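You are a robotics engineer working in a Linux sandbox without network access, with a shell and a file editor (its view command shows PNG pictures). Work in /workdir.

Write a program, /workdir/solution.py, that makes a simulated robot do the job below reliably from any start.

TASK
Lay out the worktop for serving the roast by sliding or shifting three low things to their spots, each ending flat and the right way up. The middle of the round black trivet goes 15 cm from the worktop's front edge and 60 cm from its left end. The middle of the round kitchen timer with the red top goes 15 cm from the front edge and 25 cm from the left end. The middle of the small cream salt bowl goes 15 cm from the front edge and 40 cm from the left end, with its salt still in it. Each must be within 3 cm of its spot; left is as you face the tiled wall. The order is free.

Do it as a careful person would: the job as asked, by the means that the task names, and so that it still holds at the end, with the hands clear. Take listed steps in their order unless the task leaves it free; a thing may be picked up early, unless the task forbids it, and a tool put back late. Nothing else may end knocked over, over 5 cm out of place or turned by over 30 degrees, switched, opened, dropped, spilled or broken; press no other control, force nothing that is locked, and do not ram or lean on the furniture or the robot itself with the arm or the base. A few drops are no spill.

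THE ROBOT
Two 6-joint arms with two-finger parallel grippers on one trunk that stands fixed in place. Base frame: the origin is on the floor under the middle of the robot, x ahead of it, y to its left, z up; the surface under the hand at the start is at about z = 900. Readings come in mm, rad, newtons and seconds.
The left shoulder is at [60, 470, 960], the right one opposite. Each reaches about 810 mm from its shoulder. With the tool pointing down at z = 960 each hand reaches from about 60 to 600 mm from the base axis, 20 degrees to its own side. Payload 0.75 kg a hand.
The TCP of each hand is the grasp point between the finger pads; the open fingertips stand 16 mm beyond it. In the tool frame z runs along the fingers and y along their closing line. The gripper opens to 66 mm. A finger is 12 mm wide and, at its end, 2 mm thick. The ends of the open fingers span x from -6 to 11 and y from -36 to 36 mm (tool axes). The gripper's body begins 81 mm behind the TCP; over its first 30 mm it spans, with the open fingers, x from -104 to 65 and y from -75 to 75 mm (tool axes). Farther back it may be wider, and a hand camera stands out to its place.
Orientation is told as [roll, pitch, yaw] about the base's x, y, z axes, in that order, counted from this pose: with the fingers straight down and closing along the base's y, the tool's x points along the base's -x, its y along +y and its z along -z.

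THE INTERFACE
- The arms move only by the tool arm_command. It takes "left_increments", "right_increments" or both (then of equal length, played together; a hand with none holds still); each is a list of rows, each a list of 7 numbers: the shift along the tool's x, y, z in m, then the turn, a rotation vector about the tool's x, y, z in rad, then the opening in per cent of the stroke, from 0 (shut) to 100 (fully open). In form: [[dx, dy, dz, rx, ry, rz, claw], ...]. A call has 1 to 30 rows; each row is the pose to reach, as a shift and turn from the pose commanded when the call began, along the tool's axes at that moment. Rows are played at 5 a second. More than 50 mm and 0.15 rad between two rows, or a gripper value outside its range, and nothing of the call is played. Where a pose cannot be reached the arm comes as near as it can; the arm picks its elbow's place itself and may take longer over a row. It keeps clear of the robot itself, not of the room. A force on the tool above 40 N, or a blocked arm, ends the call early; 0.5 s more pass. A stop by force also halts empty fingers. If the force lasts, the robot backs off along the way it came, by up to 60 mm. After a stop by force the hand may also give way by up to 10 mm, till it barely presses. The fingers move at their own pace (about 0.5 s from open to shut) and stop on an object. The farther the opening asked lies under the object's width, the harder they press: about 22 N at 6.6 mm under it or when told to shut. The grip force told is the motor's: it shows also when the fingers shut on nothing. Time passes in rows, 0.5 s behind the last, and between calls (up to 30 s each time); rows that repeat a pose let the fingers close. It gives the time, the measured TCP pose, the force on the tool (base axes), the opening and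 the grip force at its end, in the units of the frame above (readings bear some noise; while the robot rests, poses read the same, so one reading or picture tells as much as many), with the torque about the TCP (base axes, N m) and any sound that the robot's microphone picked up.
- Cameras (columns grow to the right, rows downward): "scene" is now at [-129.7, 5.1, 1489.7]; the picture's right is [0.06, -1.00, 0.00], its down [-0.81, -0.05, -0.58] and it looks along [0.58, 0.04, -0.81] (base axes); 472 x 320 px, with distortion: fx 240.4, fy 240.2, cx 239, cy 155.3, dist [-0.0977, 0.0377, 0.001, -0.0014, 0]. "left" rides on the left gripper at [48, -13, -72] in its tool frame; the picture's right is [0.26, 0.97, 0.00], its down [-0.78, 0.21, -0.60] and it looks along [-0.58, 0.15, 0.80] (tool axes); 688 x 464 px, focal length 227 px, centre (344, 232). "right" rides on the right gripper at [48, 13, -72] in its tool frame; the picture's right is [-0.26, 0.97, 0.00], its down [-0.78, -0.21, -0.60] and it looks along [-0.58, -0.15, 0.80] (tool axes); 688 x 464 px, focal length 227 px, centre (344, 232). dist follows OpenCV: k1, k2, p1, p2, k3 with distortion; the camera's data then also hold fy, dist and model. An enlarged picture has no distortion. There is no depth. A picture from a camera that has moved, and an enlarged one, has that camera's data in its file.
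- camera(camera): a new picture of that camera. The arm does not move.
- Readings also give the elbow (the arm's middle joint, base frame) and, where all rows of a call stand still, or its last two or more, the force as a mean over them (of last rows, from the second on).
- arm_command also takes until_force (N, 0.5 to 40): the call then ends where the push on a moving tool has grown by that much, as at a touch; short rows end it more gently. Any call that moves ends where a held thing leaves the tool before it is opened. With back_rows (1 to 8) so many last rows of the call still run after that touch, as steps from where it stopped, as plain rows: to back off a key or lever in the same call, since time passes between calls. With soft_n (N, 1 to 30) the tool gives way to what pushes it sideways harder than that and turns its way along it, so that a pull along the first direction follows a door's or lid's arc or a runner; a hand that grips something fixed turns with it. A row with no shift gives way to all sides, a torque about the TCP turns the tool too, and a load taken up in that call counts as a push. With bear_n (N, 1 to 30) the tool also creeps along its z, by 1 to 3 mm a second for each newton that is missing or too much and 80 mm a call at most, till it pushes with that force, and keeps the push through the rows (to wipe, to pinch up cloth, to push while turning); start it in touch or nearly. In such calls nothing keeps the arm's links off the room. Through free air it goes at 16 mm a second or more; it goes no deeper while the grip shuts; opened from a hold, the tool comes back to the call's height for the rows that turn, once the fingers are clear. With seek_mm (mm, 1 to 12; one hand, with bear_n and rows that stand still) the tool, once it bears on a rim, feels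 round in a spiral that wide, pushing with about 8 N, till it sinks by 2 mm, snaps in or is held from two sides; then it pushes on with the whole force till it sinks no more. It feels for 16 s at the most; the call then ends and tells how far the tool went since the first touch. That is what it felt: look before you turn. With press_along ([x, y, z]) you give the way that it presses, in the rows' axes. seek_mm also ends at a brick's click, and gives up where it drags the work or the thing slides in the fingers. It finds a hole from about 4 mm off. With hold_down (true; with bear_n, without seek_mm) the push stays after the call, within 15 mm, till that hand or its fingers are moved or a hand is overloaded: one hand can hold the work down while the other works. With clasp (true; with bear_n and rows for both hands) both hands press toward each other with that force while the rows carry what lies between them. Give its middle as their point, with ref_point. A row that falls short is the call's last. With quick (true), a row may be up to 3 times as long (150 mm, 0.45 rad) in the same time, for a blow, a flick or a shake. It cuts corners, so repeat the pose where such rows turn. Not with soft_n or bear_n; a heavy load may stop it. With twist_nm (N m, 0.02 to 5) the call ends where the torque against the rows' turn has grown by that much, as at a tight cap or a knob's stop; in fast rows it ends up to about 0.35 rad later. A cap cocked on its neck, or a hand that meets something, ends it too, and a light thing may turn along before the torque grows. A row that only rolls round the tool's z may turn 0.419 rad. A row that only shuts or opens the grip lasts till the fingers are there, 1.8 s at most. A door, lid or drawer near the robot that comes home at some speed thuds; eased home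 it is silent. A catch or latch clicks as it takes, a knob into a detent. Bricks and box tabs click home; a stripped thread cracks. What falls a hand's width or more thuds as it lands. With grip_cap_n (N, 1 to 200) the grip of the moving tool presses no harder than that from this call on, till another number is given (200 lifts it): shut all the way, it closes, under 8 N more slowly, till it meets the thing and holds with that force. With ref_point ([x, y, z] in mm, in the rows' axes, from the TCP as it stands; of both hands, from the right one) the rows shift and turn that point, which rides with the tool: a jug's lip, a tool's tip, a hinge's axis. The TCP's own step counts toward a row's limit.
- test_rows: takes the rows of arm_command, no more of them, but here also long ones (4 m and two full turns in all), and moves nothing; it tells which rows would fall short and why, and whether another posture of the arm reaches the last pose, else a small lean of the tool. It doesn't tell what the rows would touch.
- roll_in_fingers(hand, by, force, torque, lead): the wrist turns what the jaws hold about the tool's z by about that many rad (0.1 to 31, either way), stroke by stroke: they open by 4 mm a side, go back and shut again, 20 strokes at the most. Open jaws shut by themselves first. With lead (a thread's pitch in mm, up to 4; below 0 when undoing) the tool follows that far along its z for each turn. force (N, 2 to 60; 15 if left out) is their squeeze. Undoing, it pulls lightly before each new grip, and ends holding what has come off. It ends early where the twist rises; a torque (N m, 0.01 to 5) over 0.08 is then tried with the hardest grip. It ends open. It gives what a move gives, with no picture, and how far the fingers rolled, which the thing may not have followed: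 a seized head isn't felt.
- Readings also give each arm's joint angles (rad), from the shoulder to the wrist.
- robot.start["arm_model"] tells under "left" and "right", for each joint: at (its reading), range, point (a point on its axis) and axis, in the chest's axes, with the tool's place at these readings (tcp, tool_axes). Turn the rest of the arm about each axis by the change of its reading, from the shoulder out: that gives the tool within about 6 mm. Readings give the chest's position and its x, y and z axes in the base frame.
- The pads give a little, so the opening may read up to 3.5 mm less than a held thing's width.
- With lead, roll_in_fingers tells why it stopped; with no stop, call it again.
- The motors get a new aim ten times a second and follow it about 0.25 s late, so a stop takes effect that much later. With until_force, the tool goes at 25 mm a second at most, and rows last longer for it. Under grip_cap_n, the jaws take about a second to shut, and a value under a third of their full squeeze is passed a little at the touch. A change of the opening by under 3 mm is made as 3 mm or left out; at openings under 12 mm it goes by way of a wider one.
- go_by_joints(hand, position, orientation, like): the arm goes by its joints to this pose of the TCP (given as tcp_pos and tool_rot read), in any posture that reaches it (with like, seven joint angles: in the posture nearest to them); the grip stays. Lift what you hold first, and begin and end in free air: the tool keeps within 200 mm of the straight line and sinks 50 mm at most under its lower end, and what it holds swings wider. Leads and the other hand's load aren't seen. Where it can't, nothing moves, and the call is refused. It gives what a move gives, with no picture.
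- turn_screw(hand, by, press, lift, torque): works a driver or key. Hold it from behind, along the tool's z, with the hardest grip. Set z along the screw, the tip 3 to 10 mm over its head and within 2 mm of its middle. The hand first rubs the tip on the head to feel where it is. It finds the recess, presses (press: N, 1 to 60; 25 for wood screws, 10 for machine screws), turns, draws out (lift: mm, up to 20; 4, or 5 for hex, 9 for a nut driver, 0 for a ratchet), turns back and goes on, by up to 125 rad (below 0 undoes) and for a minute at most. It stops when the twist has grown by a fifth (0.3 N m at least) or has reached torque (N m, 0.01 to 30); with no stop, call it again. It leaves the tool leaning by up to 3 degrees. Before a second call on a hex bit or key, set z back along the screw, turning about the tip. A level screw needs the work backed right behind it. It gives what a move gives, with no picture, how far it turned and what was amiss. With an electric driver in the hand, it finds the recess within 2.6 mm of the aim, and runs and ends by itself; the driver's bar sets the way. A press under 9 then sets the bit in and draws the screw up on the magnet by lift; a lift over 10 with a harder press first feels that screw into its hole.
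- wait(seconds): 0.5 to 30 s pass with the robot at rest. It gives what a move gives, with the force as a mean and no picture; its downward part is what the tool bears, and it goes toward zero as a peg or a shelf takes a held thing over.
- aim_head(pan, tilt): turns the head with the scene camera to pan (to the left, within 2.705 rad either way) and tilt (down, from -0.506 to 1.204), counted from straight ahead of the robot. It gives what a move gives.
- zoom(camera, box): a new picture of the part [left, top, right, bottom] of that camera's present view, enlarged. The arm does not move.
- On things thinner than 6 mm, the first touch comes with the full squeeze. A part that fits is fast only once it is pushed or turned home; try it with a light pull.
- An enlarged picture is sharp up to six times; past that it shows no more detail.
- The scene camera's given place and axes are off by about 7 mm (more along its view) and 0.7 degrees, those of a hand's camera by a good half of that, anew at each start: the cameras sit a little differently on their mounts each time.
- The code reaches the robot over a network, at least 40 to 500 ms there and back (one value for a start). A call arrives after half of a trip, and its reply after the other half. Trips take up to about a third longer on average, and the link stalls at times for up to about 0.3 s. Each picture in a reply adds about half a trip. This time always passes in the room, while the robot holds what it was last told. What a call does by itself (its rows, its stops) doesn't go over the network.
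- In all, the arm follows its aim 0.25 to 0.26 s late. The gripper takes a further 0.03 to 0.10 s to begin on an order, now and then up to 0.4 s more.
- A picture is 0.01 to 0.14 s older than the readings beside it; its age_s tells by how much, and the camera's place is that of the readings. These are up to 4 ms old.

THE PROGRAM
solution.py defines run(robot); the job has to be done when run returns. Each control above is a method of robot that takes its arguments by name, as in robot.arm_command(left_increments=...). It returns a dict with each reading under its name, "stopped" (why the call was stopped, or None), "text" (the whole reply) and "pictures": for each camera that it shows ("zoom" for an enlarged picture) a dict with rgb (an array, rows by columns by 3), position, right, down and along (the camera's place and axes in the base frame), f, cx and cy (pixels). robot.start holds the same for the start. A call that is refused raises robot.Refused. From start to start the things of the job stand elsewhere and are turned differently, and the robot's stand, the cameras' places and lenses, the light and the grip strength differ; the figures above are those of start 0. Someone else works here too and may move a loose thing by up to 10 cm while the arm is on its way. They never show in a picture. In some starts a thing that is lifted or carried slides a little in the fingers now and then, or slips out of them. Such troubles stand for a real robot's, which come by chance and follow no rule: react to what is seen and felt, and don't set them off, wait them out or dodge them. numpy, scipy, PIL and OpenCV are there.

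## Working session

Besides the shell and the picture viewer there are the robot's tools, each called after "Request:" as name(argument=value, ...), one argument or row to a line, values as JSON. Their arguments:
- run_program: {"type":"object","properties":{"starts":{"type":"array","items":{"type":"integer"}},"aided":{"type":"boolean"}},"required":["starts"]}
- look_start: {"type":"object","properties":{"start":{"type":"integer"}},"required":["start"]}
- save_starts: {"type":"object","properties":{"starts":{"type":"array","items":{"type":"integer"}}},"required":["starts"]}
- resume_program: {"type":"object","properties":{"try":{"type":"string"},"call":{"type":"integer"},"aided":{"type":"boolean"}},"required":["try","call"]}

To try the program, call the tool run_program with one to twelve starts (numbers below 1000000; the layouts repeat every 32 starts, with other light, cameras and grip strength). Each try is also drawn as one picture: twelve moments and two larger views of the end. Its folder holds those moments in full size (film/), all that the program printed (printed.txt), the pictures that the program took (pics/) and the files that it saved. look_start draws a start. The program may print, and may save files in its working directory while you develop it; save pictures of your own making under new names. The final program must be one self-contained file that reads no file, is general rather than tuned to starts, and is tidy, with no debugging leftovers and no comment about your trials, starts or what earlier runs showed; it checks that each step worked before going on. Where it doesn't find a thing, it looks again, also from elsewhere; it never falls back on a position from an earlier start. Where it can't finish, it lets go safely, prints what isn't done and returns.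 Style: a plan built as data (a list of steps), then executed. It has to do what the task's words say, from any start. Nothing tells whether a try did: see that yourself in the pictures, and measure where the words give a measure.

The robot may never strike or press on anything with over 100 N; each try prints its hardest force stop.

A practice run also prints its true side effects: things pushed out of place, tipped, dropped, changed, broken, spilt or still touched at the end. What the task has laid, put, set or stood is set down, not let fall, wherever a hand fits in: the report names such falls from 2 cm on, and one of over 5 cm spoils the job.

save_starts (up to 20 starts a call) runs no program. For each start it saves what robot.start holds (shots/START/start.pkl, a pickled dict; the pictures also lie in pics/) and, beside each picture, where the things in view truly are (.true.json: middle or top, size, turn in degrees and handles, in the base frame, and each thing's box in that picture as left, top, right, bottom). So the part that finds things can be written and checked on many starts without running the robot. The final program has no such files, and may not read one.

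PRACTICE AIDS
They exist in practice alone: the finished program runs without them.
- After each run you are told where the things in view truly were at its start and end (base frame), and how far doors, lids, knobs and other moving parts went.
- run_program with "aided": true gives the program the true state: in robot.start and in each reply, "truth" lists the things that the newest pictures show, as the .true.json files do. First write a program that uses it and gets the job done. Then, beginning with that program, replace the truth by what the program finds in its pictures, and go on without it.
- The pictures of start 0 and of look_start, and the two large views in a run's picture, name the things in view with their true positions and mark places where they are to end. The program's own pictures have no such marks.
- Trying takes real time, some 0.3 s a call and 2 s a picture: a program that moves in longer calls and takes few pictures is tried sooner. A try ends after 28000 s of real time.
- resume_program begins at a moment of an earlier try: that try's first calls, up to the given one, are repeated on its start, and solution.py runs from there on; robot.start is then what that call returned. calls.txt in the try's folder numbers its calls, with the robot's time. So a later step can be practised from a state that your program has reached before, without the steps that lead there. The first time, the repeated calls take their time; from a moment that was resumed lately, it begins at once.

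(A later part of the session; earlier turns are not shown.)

```bash
cd /workdir && sed -n 740,1132p solution.py
```

```text
    def doubt(self, arm, start, axes):
        """Extra cost of hand poses like those that have failed at this place."""
        cost = np.zeros(len(axes))
        for failed in self.failures:
            if failed.arm is arm and np.linalg.norm(failed.start - start) < 15:
                cost += np.exp(-np.linalg.norm(axes - failed.pose.axes, axis=(1, 2)) / 0.5)
        return cost

    def stroke(self, start, end):
        """The best straight stroke between two places, or None."""
        room = self.path_clearance(start, end)
        if np.linalg.norm(end - start) < 3 or room < MIN_CLEAR:
            return None
        best = None
        for hold in self.holds:
            candidates = hold.poses(bearing(end - start))
            for arm in self.arms:
                poses = self.within_reach(arm, candidates, start, end)
                cost = least_cost(start, end) + poses.cost + self.doubt(arm, start, poses.axes)
                limit = best.cost if best else np.inf
                if not (cost < limit).any():
                    continue
                clear = np.minimum(self.hand_clearance(hold, poses, start, end), room)
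                cost += np.where(clear < MIN_CLEAR, np.inf, 3 * np.clip(1 - clear / GOOD_CLEAR, 0, 1) ** 2)
                if cost.min() < limit:
                    best = Stroke(hold, arm, start, end, poses.pick(cost.argmin()), cost.min())
        return best

    def route(self, goal):
        """The cheapest list of strokes to the goal that a best-first search finds; empty if none."""
        best, best_cost = [], math.inf
        queue, visited, order = [], set(), itertools.count()

        def branch(strokes, here):
            turns = np.arange(0, 360, 30 if strokes else 10) + bearing(goal - here)
            vias = [here + reach * heading(turn) for reach in VIA_REACHES for turn in turns]
            for end in [goal] + [via for via in vias if np.linalg.norm(via - goal) > 35]:
                bound = sum(s.cost for s in strokes) + least_cost(here, end) + least_cost(end, goal)
                heapq.heappush(queue, (bound, next(order), strokes, here, end))

        branch([], self.start)
        while queue and queue[0][0] < best_cost and len(visited) < 150:
            _, _, strokes, here, end = heapq.heappop(queue)
            cell = tuple(end // 20)
            stroke = None if strokes and cell in visited and end is not goal else self.stroke(here, end)
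            if not stroke:
                continue
            strokes = strokes + [stroke]
            if end is not goal:
                visited.add(cell)
                branch(strokes, end)
            elif sum(s.cost for s in strokes) < best_cost:
                best, best_cost = strokes, sum(s.cost for s in strokes)
        return best


# ------------------------------------------------------- carrying out a stroke

SURE = 0.75        # score from which a thing counts as found, upright, in a free search
TWICE_SEEN = 0.66  # the same where two cameras agree
LIKELY = 0.55      # the same where it is expected
FAINT = 0.35       # the same where the fingers cover a part of it
DESCENT = (62.0, 48.0, 36.0, 24.0, 12.0)
PACE = 16.0       # length of one step of a push
SAG = 3.0         # how far the fingertips hang under their reading, unless it has been felt
MAX_SHIFT = 24.0  # how far the arm's readings and the head camera may disagree


class Body:
    """The robot, with its latest readings."""

    def __init__(self, robot):
        self.robot = robot
        self.readings = dict(robot.start)
        self.mount = np.zeros(6)

    def call(self, control, **arguments):
        try:
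            reply = getattr(self.robot, control)(**arguments)
        except self.robot.Refused as refusal:
            raise Trouble(f"{control} was refused: {refusal}") from refusal
        self.readings.update(reply)
        return reply

    def view(self, camera="scene"):
        picture = self.call("camera", camera=camera)["pictures"][camera]
        return View(picture, self.mount) if camera == "scene" else View(picture)

    def aim(self, pan, tilt):
        self.call("aim_head", pan=float(pan), tilt=float(tilt))


class Push:
    """One stroke, carried out under the eyes of the head's and the hand's camera."""

    def __init__(self, job, stroke):
        self.job, self.stroke = job, stroke
        self.arm, self.hold, self.pose = stroke.arm, stroke.hold, stroke.pose
        self.thing = stroke.hold.thing
        self.shift = np.zeros(2)  # a place by the arm's readings, less that place by the head camera
        self.sag = SAG
        self.lift = 0.0           # extra height, taken where the fingertips graze the worktop
        self.free_force = 0.0     # upward force that the joints' friction alone shows

    def target(self, middle, back=0.0, up=0.0):
        return self.stroke.tcp(middle + self.shift, back, up + self.sag + self.lift)

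    def held_place(self):
        """The place of a thing that touches both fingers."""
        return (self.arm.tcp - self.pose.offset)[:2] - self.shift

    def seen_by_head(self, view, thing, expected, reach):
        """The thing's place near the expected one; None while the arm covers it."""
        place, value = find(view, thing, around(expected, reach))
        if value > LIKELY and np.linalg.norm(place - expected) < reach + 4:
            return place
        rim = at_height(expected + 0.9 * thing.radius * OUTWARD, TOP + thing.height)
        if self.arm.hides(view, rim) < 0.25:
            raise Trouble(f"the {thing.name} is not where it should be")
        return None

    def seen_by_hand(self, expected):
        """How far the hand's camera sees the timer or the bowl from this place, with a score."""
        feet = at_height(expected, TOP) + lattice(*[np.arange(-20, 21, 5.0)] * 2, np.arange(-5, 16, 5.0))
        foot, value = find_by_outline(self.job.body.view(self.arm.side), self.thing, feet, vertical=2.0)
        return foot[:2] - expected, value

    def confirm(self, expected, least):
        """Let the hand's camera make sure of a thing that the head cannot see."""
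        error, value = self.seen_by_hand(expected + self.shift)
        if value < least or np.linalg.norm(error) > 40:
            raise Trouble(f"the {self.thing.name} is not before the fingers")

    def watch(self, expected, reach, least):
        """Make sure that all things are where they should be; tell where the head sees the moved one."""
        view = self.job.body.view()
        for other, place in self.job.places.items():
            if other is not self.thing:
                self.seen_by_head(view, other, place, 8)
        seen = self.seen_by_head(view, self.thing, expected, reach)
        if seen is None and self.thing in PROFILES:
            self.confirm(expected, least)
        return seen

    def hover(self):
        start = self.stroke.start
        self.arm.gap = self.hold.gap
        self.arm.go(self.target(start, self.pose.back, HOVER), self.pose.axes, within=8.0)
        if self.thing in PROFILES:
            error, value = self.seen_by_hand(start)
            if value > LIKELY:
                self.shift = np.clip(0.5 * error, -10, 10)
        self.watch(start, 8, LIKELY)

    def come_down(self):
        start = self.stroke.start
        for up in DESCENT:
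            self.arm.go(self.target(start, self.pose.back, up), self.pose.axes, within=5.0, step=6.0)
            self.free_force = max(self.free_force, self.arm.upward_force)
            self.watch(start, 8, LIKELY)
        tips = self.arm.tcp + leading_edges(self.hold.gap)[:, 0] @ self.pose.axes.T
        if self.thing is TRIVET and self.job.worktop.inside(tips[:, :2]).min() > 15:
            self.sag = self.arm.touch_down(36.0) - self.stroke.tcp(start, up=-self.hold.skim)[2]
            if self.sag > 17:
                raise Trouble("something is under the fingers")

    def close_in(self):
        for back in np.linspace(self.pose.back, 0, 2 + int(self.pose.back / 10)):
            self.step(self.stroke.start - back * self.pose.facing)

    def step(self, middle):
        """Bring the hold to this place, and keep the fingertips just over the worktop."""
        for _ in range(5):
            self.arm.move(self.target(middle), self.pose.axes)
            if self.arm.upward_force > self.free_force + 4 and self.lift < 6:
                self.lift += 3.0
            elif abs(self.arm.tcp[2] - self.target(middle)[2]) < min(0.6 * self.hold.skim, 5.5):
                return
        self.arm.move(self.arm.tcp + (0, 0, 20), self.pose.axes)
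        raise Trouble("the fingers do not keep their height")

    def course(self, here, ahead):
        """The way back onto the stroke's line, as far as the thing stays between both fingers."""
        way, facing = self.stroke.way, bearing(self.pose.facing)
        off = (here - self.stroke.start) @ (-way[1], way[0])
        wanted = bearing(way) - np.clip(math.degrees(math.atan2(off, ahead)), -22, 22)
        return heading(facing + np.clip(wrapped(wanted - facing), -self.pose.play, self.pose.play))

    def drive(self):
        start, way = self.stroke.start, self.stroke.way
        stalls = 0
        while stalls < 4:
            here = self.held_place()
            rest = (self.stroke.end - here) @ way
            if rest < 2:
                return
            ahead = min(PACE, 2 + 0.7 * rest)
            self.step(here + ahead * self.course(here, ahead))
            seen = self.watch(self.held_place(), 20, FAINT)
            if seen is not None and ((seen - start) @ way > 4 or (self.held_place() - seen) @ way > 0):
                self.shift = self.shift + (self.held_place() - seen)
            if np.linalg.norm(self.shift) > MAX_SHIFT:
                raise Trouble(f"the {self.thing.name} has left the fingers")
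            stalls += (self.held_place() - here) @ way < 0.25 * ahead
        raise Trouble(f"the {self.thing.name} does not get any farther")

    def run(self):
        self.hover()
        self.come_down()
        try:
            self.close_in()
            self.drive()
        finally:
            self.arm.move(self.arm.tcp - at_height((self.pose.back + 4) * self.pose.facing, -6.0), self.pose.axes)


class Draw(Push):
    """A stroke with the thing pinched.  The hand takes its weight, so as not to press it down."""

    def confirm(self, expected, least):
        if self.arm.gap:
            super().confirm(expected, least)
        elif self.arm.opening < self.hold.held:
            raise Trouble(f"the {self.thing.name} is not between the fingers")

    def drive(self):
        self.arm.grip(0.0)
        taken = self.arm.tcp[2]
        try:
            self.confirm(self.stroke.start, FAINT)
            self.lift += taken + 3 - self.target(self.stroke.start)[2]
            super().drive()
        finally:
            self.let_go(taken + 1)

    def let_go(self, height):
        try:
            self.arm.go(at_height(self.arm.tcp[:2], height), self.pose.axes, within=4.0, step=6.0)
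        finally:
            self.arm.grip(self.hold.gap)


# -------------------------------------------------------------------- the job

class Job:
    """The steps that a plan is made of."""

    def __init__(self, robot):
        self.body = Body(robot)
        self.arms = [Arm(self.body, side) for side in ("left", "right")]
        self.worktop = None
        self.places = {}
        self.failures = []

    def clear_hands(self):
        for arm in self.arms:
            arm.park()

    def calibrate(self):
        views = []
        for pan in (-0.65, 0.65):
            self.body.aim(pan, 1.18)
            views.append(self.body.view())
        self.body.mount = calibrate_mount(views)

    def measure_worktop(self):
        """Look at the edges till two pictures agree."""
        found = []
        for pan, tilt in ((0.45, 0.9), (0.2, 0.9), (0.0, 1.0), (0.65, 1.0), (0.3, 0.75), (0.3, 1.1)):
            self.body.aim(pan, tilt)
            new = Worktop.measure(self.body.view())
            if new is None:
                continue
            for old in found:
                if all(np.linalg.norm(new.place(spot) - old.place(spot)) < 6 for spot in SPOTS.values()):
                    self.worktop = Worktop((new.corner + old.corner) / 2, -unit(new.axes[1] + old.axes[1]))
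                    return
            found.append(new)
        raise Trouble("the worktop's edges were not found")

    def head_view(self, turn=0.0):
        middle = self.worktop.place((150, 560))
        self.body.aim(math.atan2(middle[1], middle[0] + 130) + turn, 0.88)
        return self.body.view()

    def missing(self):
        return [thing for thing in THINGS if thing not in self.places]

    def survey(self):
        """Find the three things afresh, with the hands out of the way."""
        self.places = {}
        self.clear_hands()
        for turn in (0.0, -0.3, 0.3):
            view = self.head_view(turn)
            for thing in self.missing():
                place, value = find(view, thing, self.worktop.search_area())
                if value > SURE:
                    self.places[thing] = place
            if not self.missing():
                break
        for arm in self.arms:
            if self.missing():
                self.look_from_above(arm)
        if turn:
            view = self.head_view()
        self.worktop.see_clutter(view, self.places)
        self.worktop.see_cooker(view)

    def look_from_above(self, arm):
        """Seek missing things with a hand's camera, and let the head confirm what it finds."""
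        span = self.worktop.place((150, 400 if arm.side == "left" else 750)) - arm.shoulder[:2]
        lookout = arm.shoulder[:2] + unit(span) * np.clip(np.linalg.norm(span) - 130, 230, 400)
        try:
            arm.go(at_height(lookout, TOP + 220), tool_axes((bearing(span), 10, 0)), within=30.0)
        except Trouble as trouble:
            print(f"Looking from where the hand is: {trouble}.")
        above = self.body.view(arm.side)
        arm.park()
        view = self.head_view()
        for thing in self.missing():
            hint, score = find(above, thing, self.worktop.search_area())
            place, value = find(view, thing, around(hint, 40))
            if min(score, value) > FAINT and (score + value) / 2 > TWICE_SEEN:
                self.places[thing] = place

    def miss(self, thing):
        """How far the thing was last seen from its spot."""
        if thing not in self.places:
            return math.inf
        return np.linalg.norm(self.places[thing] - self.worktop.place(SPOTS[thing]))

    def next_stroke(self, things):
        """The first stroke for the first of these things that is off its spot and has a free way."""
        for thing in things:
            if thing in self.places and self.miss(thing) >= CLOSE_ENOUGH:
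                planner = Planner(self.arms, self.worktop, self.places, thing, self.failures)
                route = planner.route(self.worktop.place(SPOTS[thing]))
                if route:
                    return route[0]
        return None

    def slide(self, thing):
        """Go stroke by stroke, till the thing is seen on its spot.  Things due before it come first."""
        for _ in range(7):
            if self.missing():
                self.survey()
            if thing not in self.places:
                raise Trouble(f"the {thing.name} was not found")
            if self.miss(thing) < CLOSE_ENOUGH:
                return
            stroke = self.next_stroke(THINGS[:THINGS.index(thing) + 1])
            if not stroke:
                raise Trouble(f"there is no free way for the {thing.name}")
            try:
                (Draw if isinstance(stroke.hold, Pinch) else Push)(self, stroke).run()
            except Trouble as trouble:
                print(f"Looking again: {trouble}.")
                self.failures.append(stroke)
            self.survey()

    def report(self):
        for thing in THINGS:
            if thing not in self.places:
                print(f"Not done: the {thing.name} is not seen standing on its spot.")
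            else:
                verdict = "Done" if self.miss(thing) < TOLERANCE - 5 else "Not done"
                print(f"{verdict}: the {thing.name} is {self.miss(thing):.0f} mm from its spot.")


@dataclass(frozen=True)
class Step:
    action: Callable
    arguments: tuple = ()
    vital: bool = True  # without it the later steps make no sense


def build_plan():
    """The things go from left to right.  Later rounds take up what was blocked or has been moved."""
    preparation = [Step(Job.clear_hands), Step(Job.calibrate), Step(Job.measure_worktop)]
    one_round = [Step(Job.survey, vital=False)] + [Step(Job.slide, (thing,), vital=False) for thing in THINGS]
    return preparation + 3 * one_round + [Step(Job.clear_hands)]


def run(robot):
    job = Job(robot)
    for step in build_plan():
        try:
            step.action(job, *step.arguments)
        except Trouble as trouble:
            print(f"Could not {step.action.__name__.replace('_', ' ')}: {trouble}.")
            if step.vital:
                break
    job.report()
```

```bash
cd /workdir && ls runs; for f in $(ls -d runs/015*/ runs/017*/ 2>/dev/null); do ls $f | head -30; done; find runs -path '*01[57]*' -name printed.txt | sort | while read f; do echo "== $f"; cat $f; done
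```

```text
002_start1
004_start0
005_start0
006_start0
007_start1
007_start10
007_start12
007_start17
007_start2
007_start3
007_start5
007_start8
008_start1
008_start10
008_start12
008_start3
009_start1
009_start10
009_start12
009_start3
009_start4
009_start6
010_start11
010_start13
010_start14
010_start15
010_start16
010_start18
010_start7
010_start9
011_start14
011_start19
011_start20
011_start21
011_start22
011_start23
011_start7
011_start8
012_start14
012_start21
012_start8
013_start12
013_start18
013_start7
014_start18
014_start7
015_start24
015_start25
015_start26
015_start27
015_start28
015_start29
015_start30
015_start31
017_start1024
017_start1026
017_start1029
017_start1032
017_start1036
017_start1038
017_start1041
017_start1042
017_start1045
017_start1048
017_start1052
017_start1055
018_start1026
018_start1055
calls.txt
film
film.png
pics
printed.txt
solution.py
calls.txt
film
film.png
pics
printed.txt
solution.py
calls.txt
film
film.png
pics
printed.txt
solution.py
calls.txt
film
film.png
pics
printed.txt
solution.py
calls.txt
film
film.png
pics
printed.txt
solution.py
calls.txt
film
film.png
pics
printed.txt
solution.py
calls.txt
film
film.png
pics
printed.txt
solution.py
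calls.txt
film
film.png
pics
printed.txt
solution.py
calls.txt
film
film.png
pics
printed.txt
solution.py
calls.txt
film
film.png
pics
printed.txt
solution.py
calls.txt
film
film.png
pics
printed.txt
solution.py
calls.txt
film
film.png
pics
printed.txt
solution.py
calls.txt
film
film.png
pics
printed.txt
solution.py
calls.txt
film
film.png
pics
printed.txt
solution.py
calls.txt
film
film.png
pics
printed.txt
solution.py
calls.txt
film
film.png
pics
printed.txt
solution.py
calls.txt
film
film.png
pics
printed.txt
solution.py
calls.txt
film
film.png
pics
printed.txt
solution.py
calls.txt
film
film.png
pics
printed.txt
solution.py
calls.txt
film
film.png
pics
printed.txt
solution.py
== runs/015_start24/printed.txt
Looking again: the timer is not before the fingers.
Done: the timer is 7 mm from its spot.
Done: the salt bowl is 3 mm from its spot.
Done: the trivet is 4 mm from its spot.
== runs/015_start25/printed.txt
Done: the timer is 1 mm from its spot.
Done: the salt bowl is 1 mm from its spot.
Done: the trivet is 1 mm from its spot.
== runs/015_start26/printed.txt
Done: the timer is 2 mm from its spot.
Done: the salt bowl is 2 mm from its spot.
Done: the trivet is 2 mm from its spot.
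== runs/015_start27/printed.txt
Done: the timer is 6 mm from its spot.
Done: the salt bowl is 5 mm from its spot.
Done: the trivet is 1 mm from its spot.
== runs/015_start28/printed.txt
Looking again: the timer is not before the fingers.
Looking again: the trivet has left the fingers.
Done: the timer is 7 mm from its spot.
Done: the salt bowl is 2 mm from its spot.
Done: the trivet is 1 mm from its spot.
== runs/015_start29/printed.txt
Done: the timer is 3 mm from its spot.
Done: the salt bowl is 2 mm from its spot.
Done: the trivet is 2 mm from its spot.
== runs/015_start30/printed.txt
Done: the timer is 4 mm from its spot.
Done: the salt bowl is 3 mm from its spot.
Done: the trivet is 1 mm from its spot.
== runs/015_start31/printed.txt
Looking again: the timer is not where it should be.
Done: the timer is 2 mm from its spot.
Done: the salt bowl is 4 mm from its spot.
Done: the trivet is 1 mm from its spot.
== runs/017_start1024/printed.txt
Done: the timer is 3 mm from its spot.
Done: the salt bowl is 1 mm from its spot.
Done: the trivet is 1 mm from its spot.
== runs/017_start1026/printed.txt
Looking again: something is under the fingers.
Done: the timer is 10 mm from its spot.
Done: the salt bowl is 4 mm from its spot.
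Done: the trivet is 1 mm from its spot.
== runs/017_start1029/printed.txt
Done: the timer is 1 mm from its spot.
Done: the salt bowl is 4 mm from its spot.
Done: the trivet is 1 mm from its spot.
== runs/017_start1032/printed.txt
Looking again: the timer is not where it should be.
Done: the timer is 7 mm from its spot.
Done: the salt bowl is 1 mm from its spot.
Done: the trivet is 1 mm from its spot.
== runs/017_start1036/printed.txt
Looking again: the timer is not before the fingers.
Done: the timer is 5 mm from its spot.
Done: the salt bowl is 4 mm from its spot.
Done: the trivet is 1 mm from its spot.
== runs/017_start1038/printed.txt
Looking again: the trivet is not where it should be.
Done: the timer is 4 mm from its spot.
Done: the salt bowl is 1 mm from its spot.
Done: the trivet is 0 mm from its spot.
== runs/017_start1041/printed.txt
Done: the timer is 2 mm from its spot.
Done: the salt bowl is 1 mm from its spot.
Done: the trivet is 2 mm from its spot.
== runs/017_start1042/printed.txt
Done: the timer is 2 mm from its spot.
Done: the salt bowl is 2 mm from its spot.
Done: the trivet is 1 mm from its spot.
== runs/017_start1045/printed.txt
Looking again: the timer is not before the fingers.
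Done: the timer is 1 mm from its spot.
Done: the salt bowl is 1 mm from its spot.
Done: the trivet is 1 mm from its spot.
== runs/017_start1048/printed.txt
Done: the timer is 6 mm from its spot.
Done: the salt bowl is 5 mm from its spot.
Done: the trivet is 1 mm from its spot.
== runs/017_start1052/printed.txt
Looking again: the timer is not before the fingers.
Done: the timer is 11 mm from its spot.
Done: the salt bowl is 1 mm from its spot.
Done: the trivet is 2 mm from its spot.
== runs/017_start1055/printed.txt
Looking again: the trivet is not where it should be.
Looking again: the trivet has left the fingers.
Looking again: something is under the fingers.
Looking again: something is under the fingers.
Looking again: the trivet has left the fingers.
Looking again: the trivet has left the fingers.
Done: the timer is 6 mm from its spot.
Done: the salt bowl is 7 mm from its spot.
Done: the trivet is 6 mm from its spot.
```

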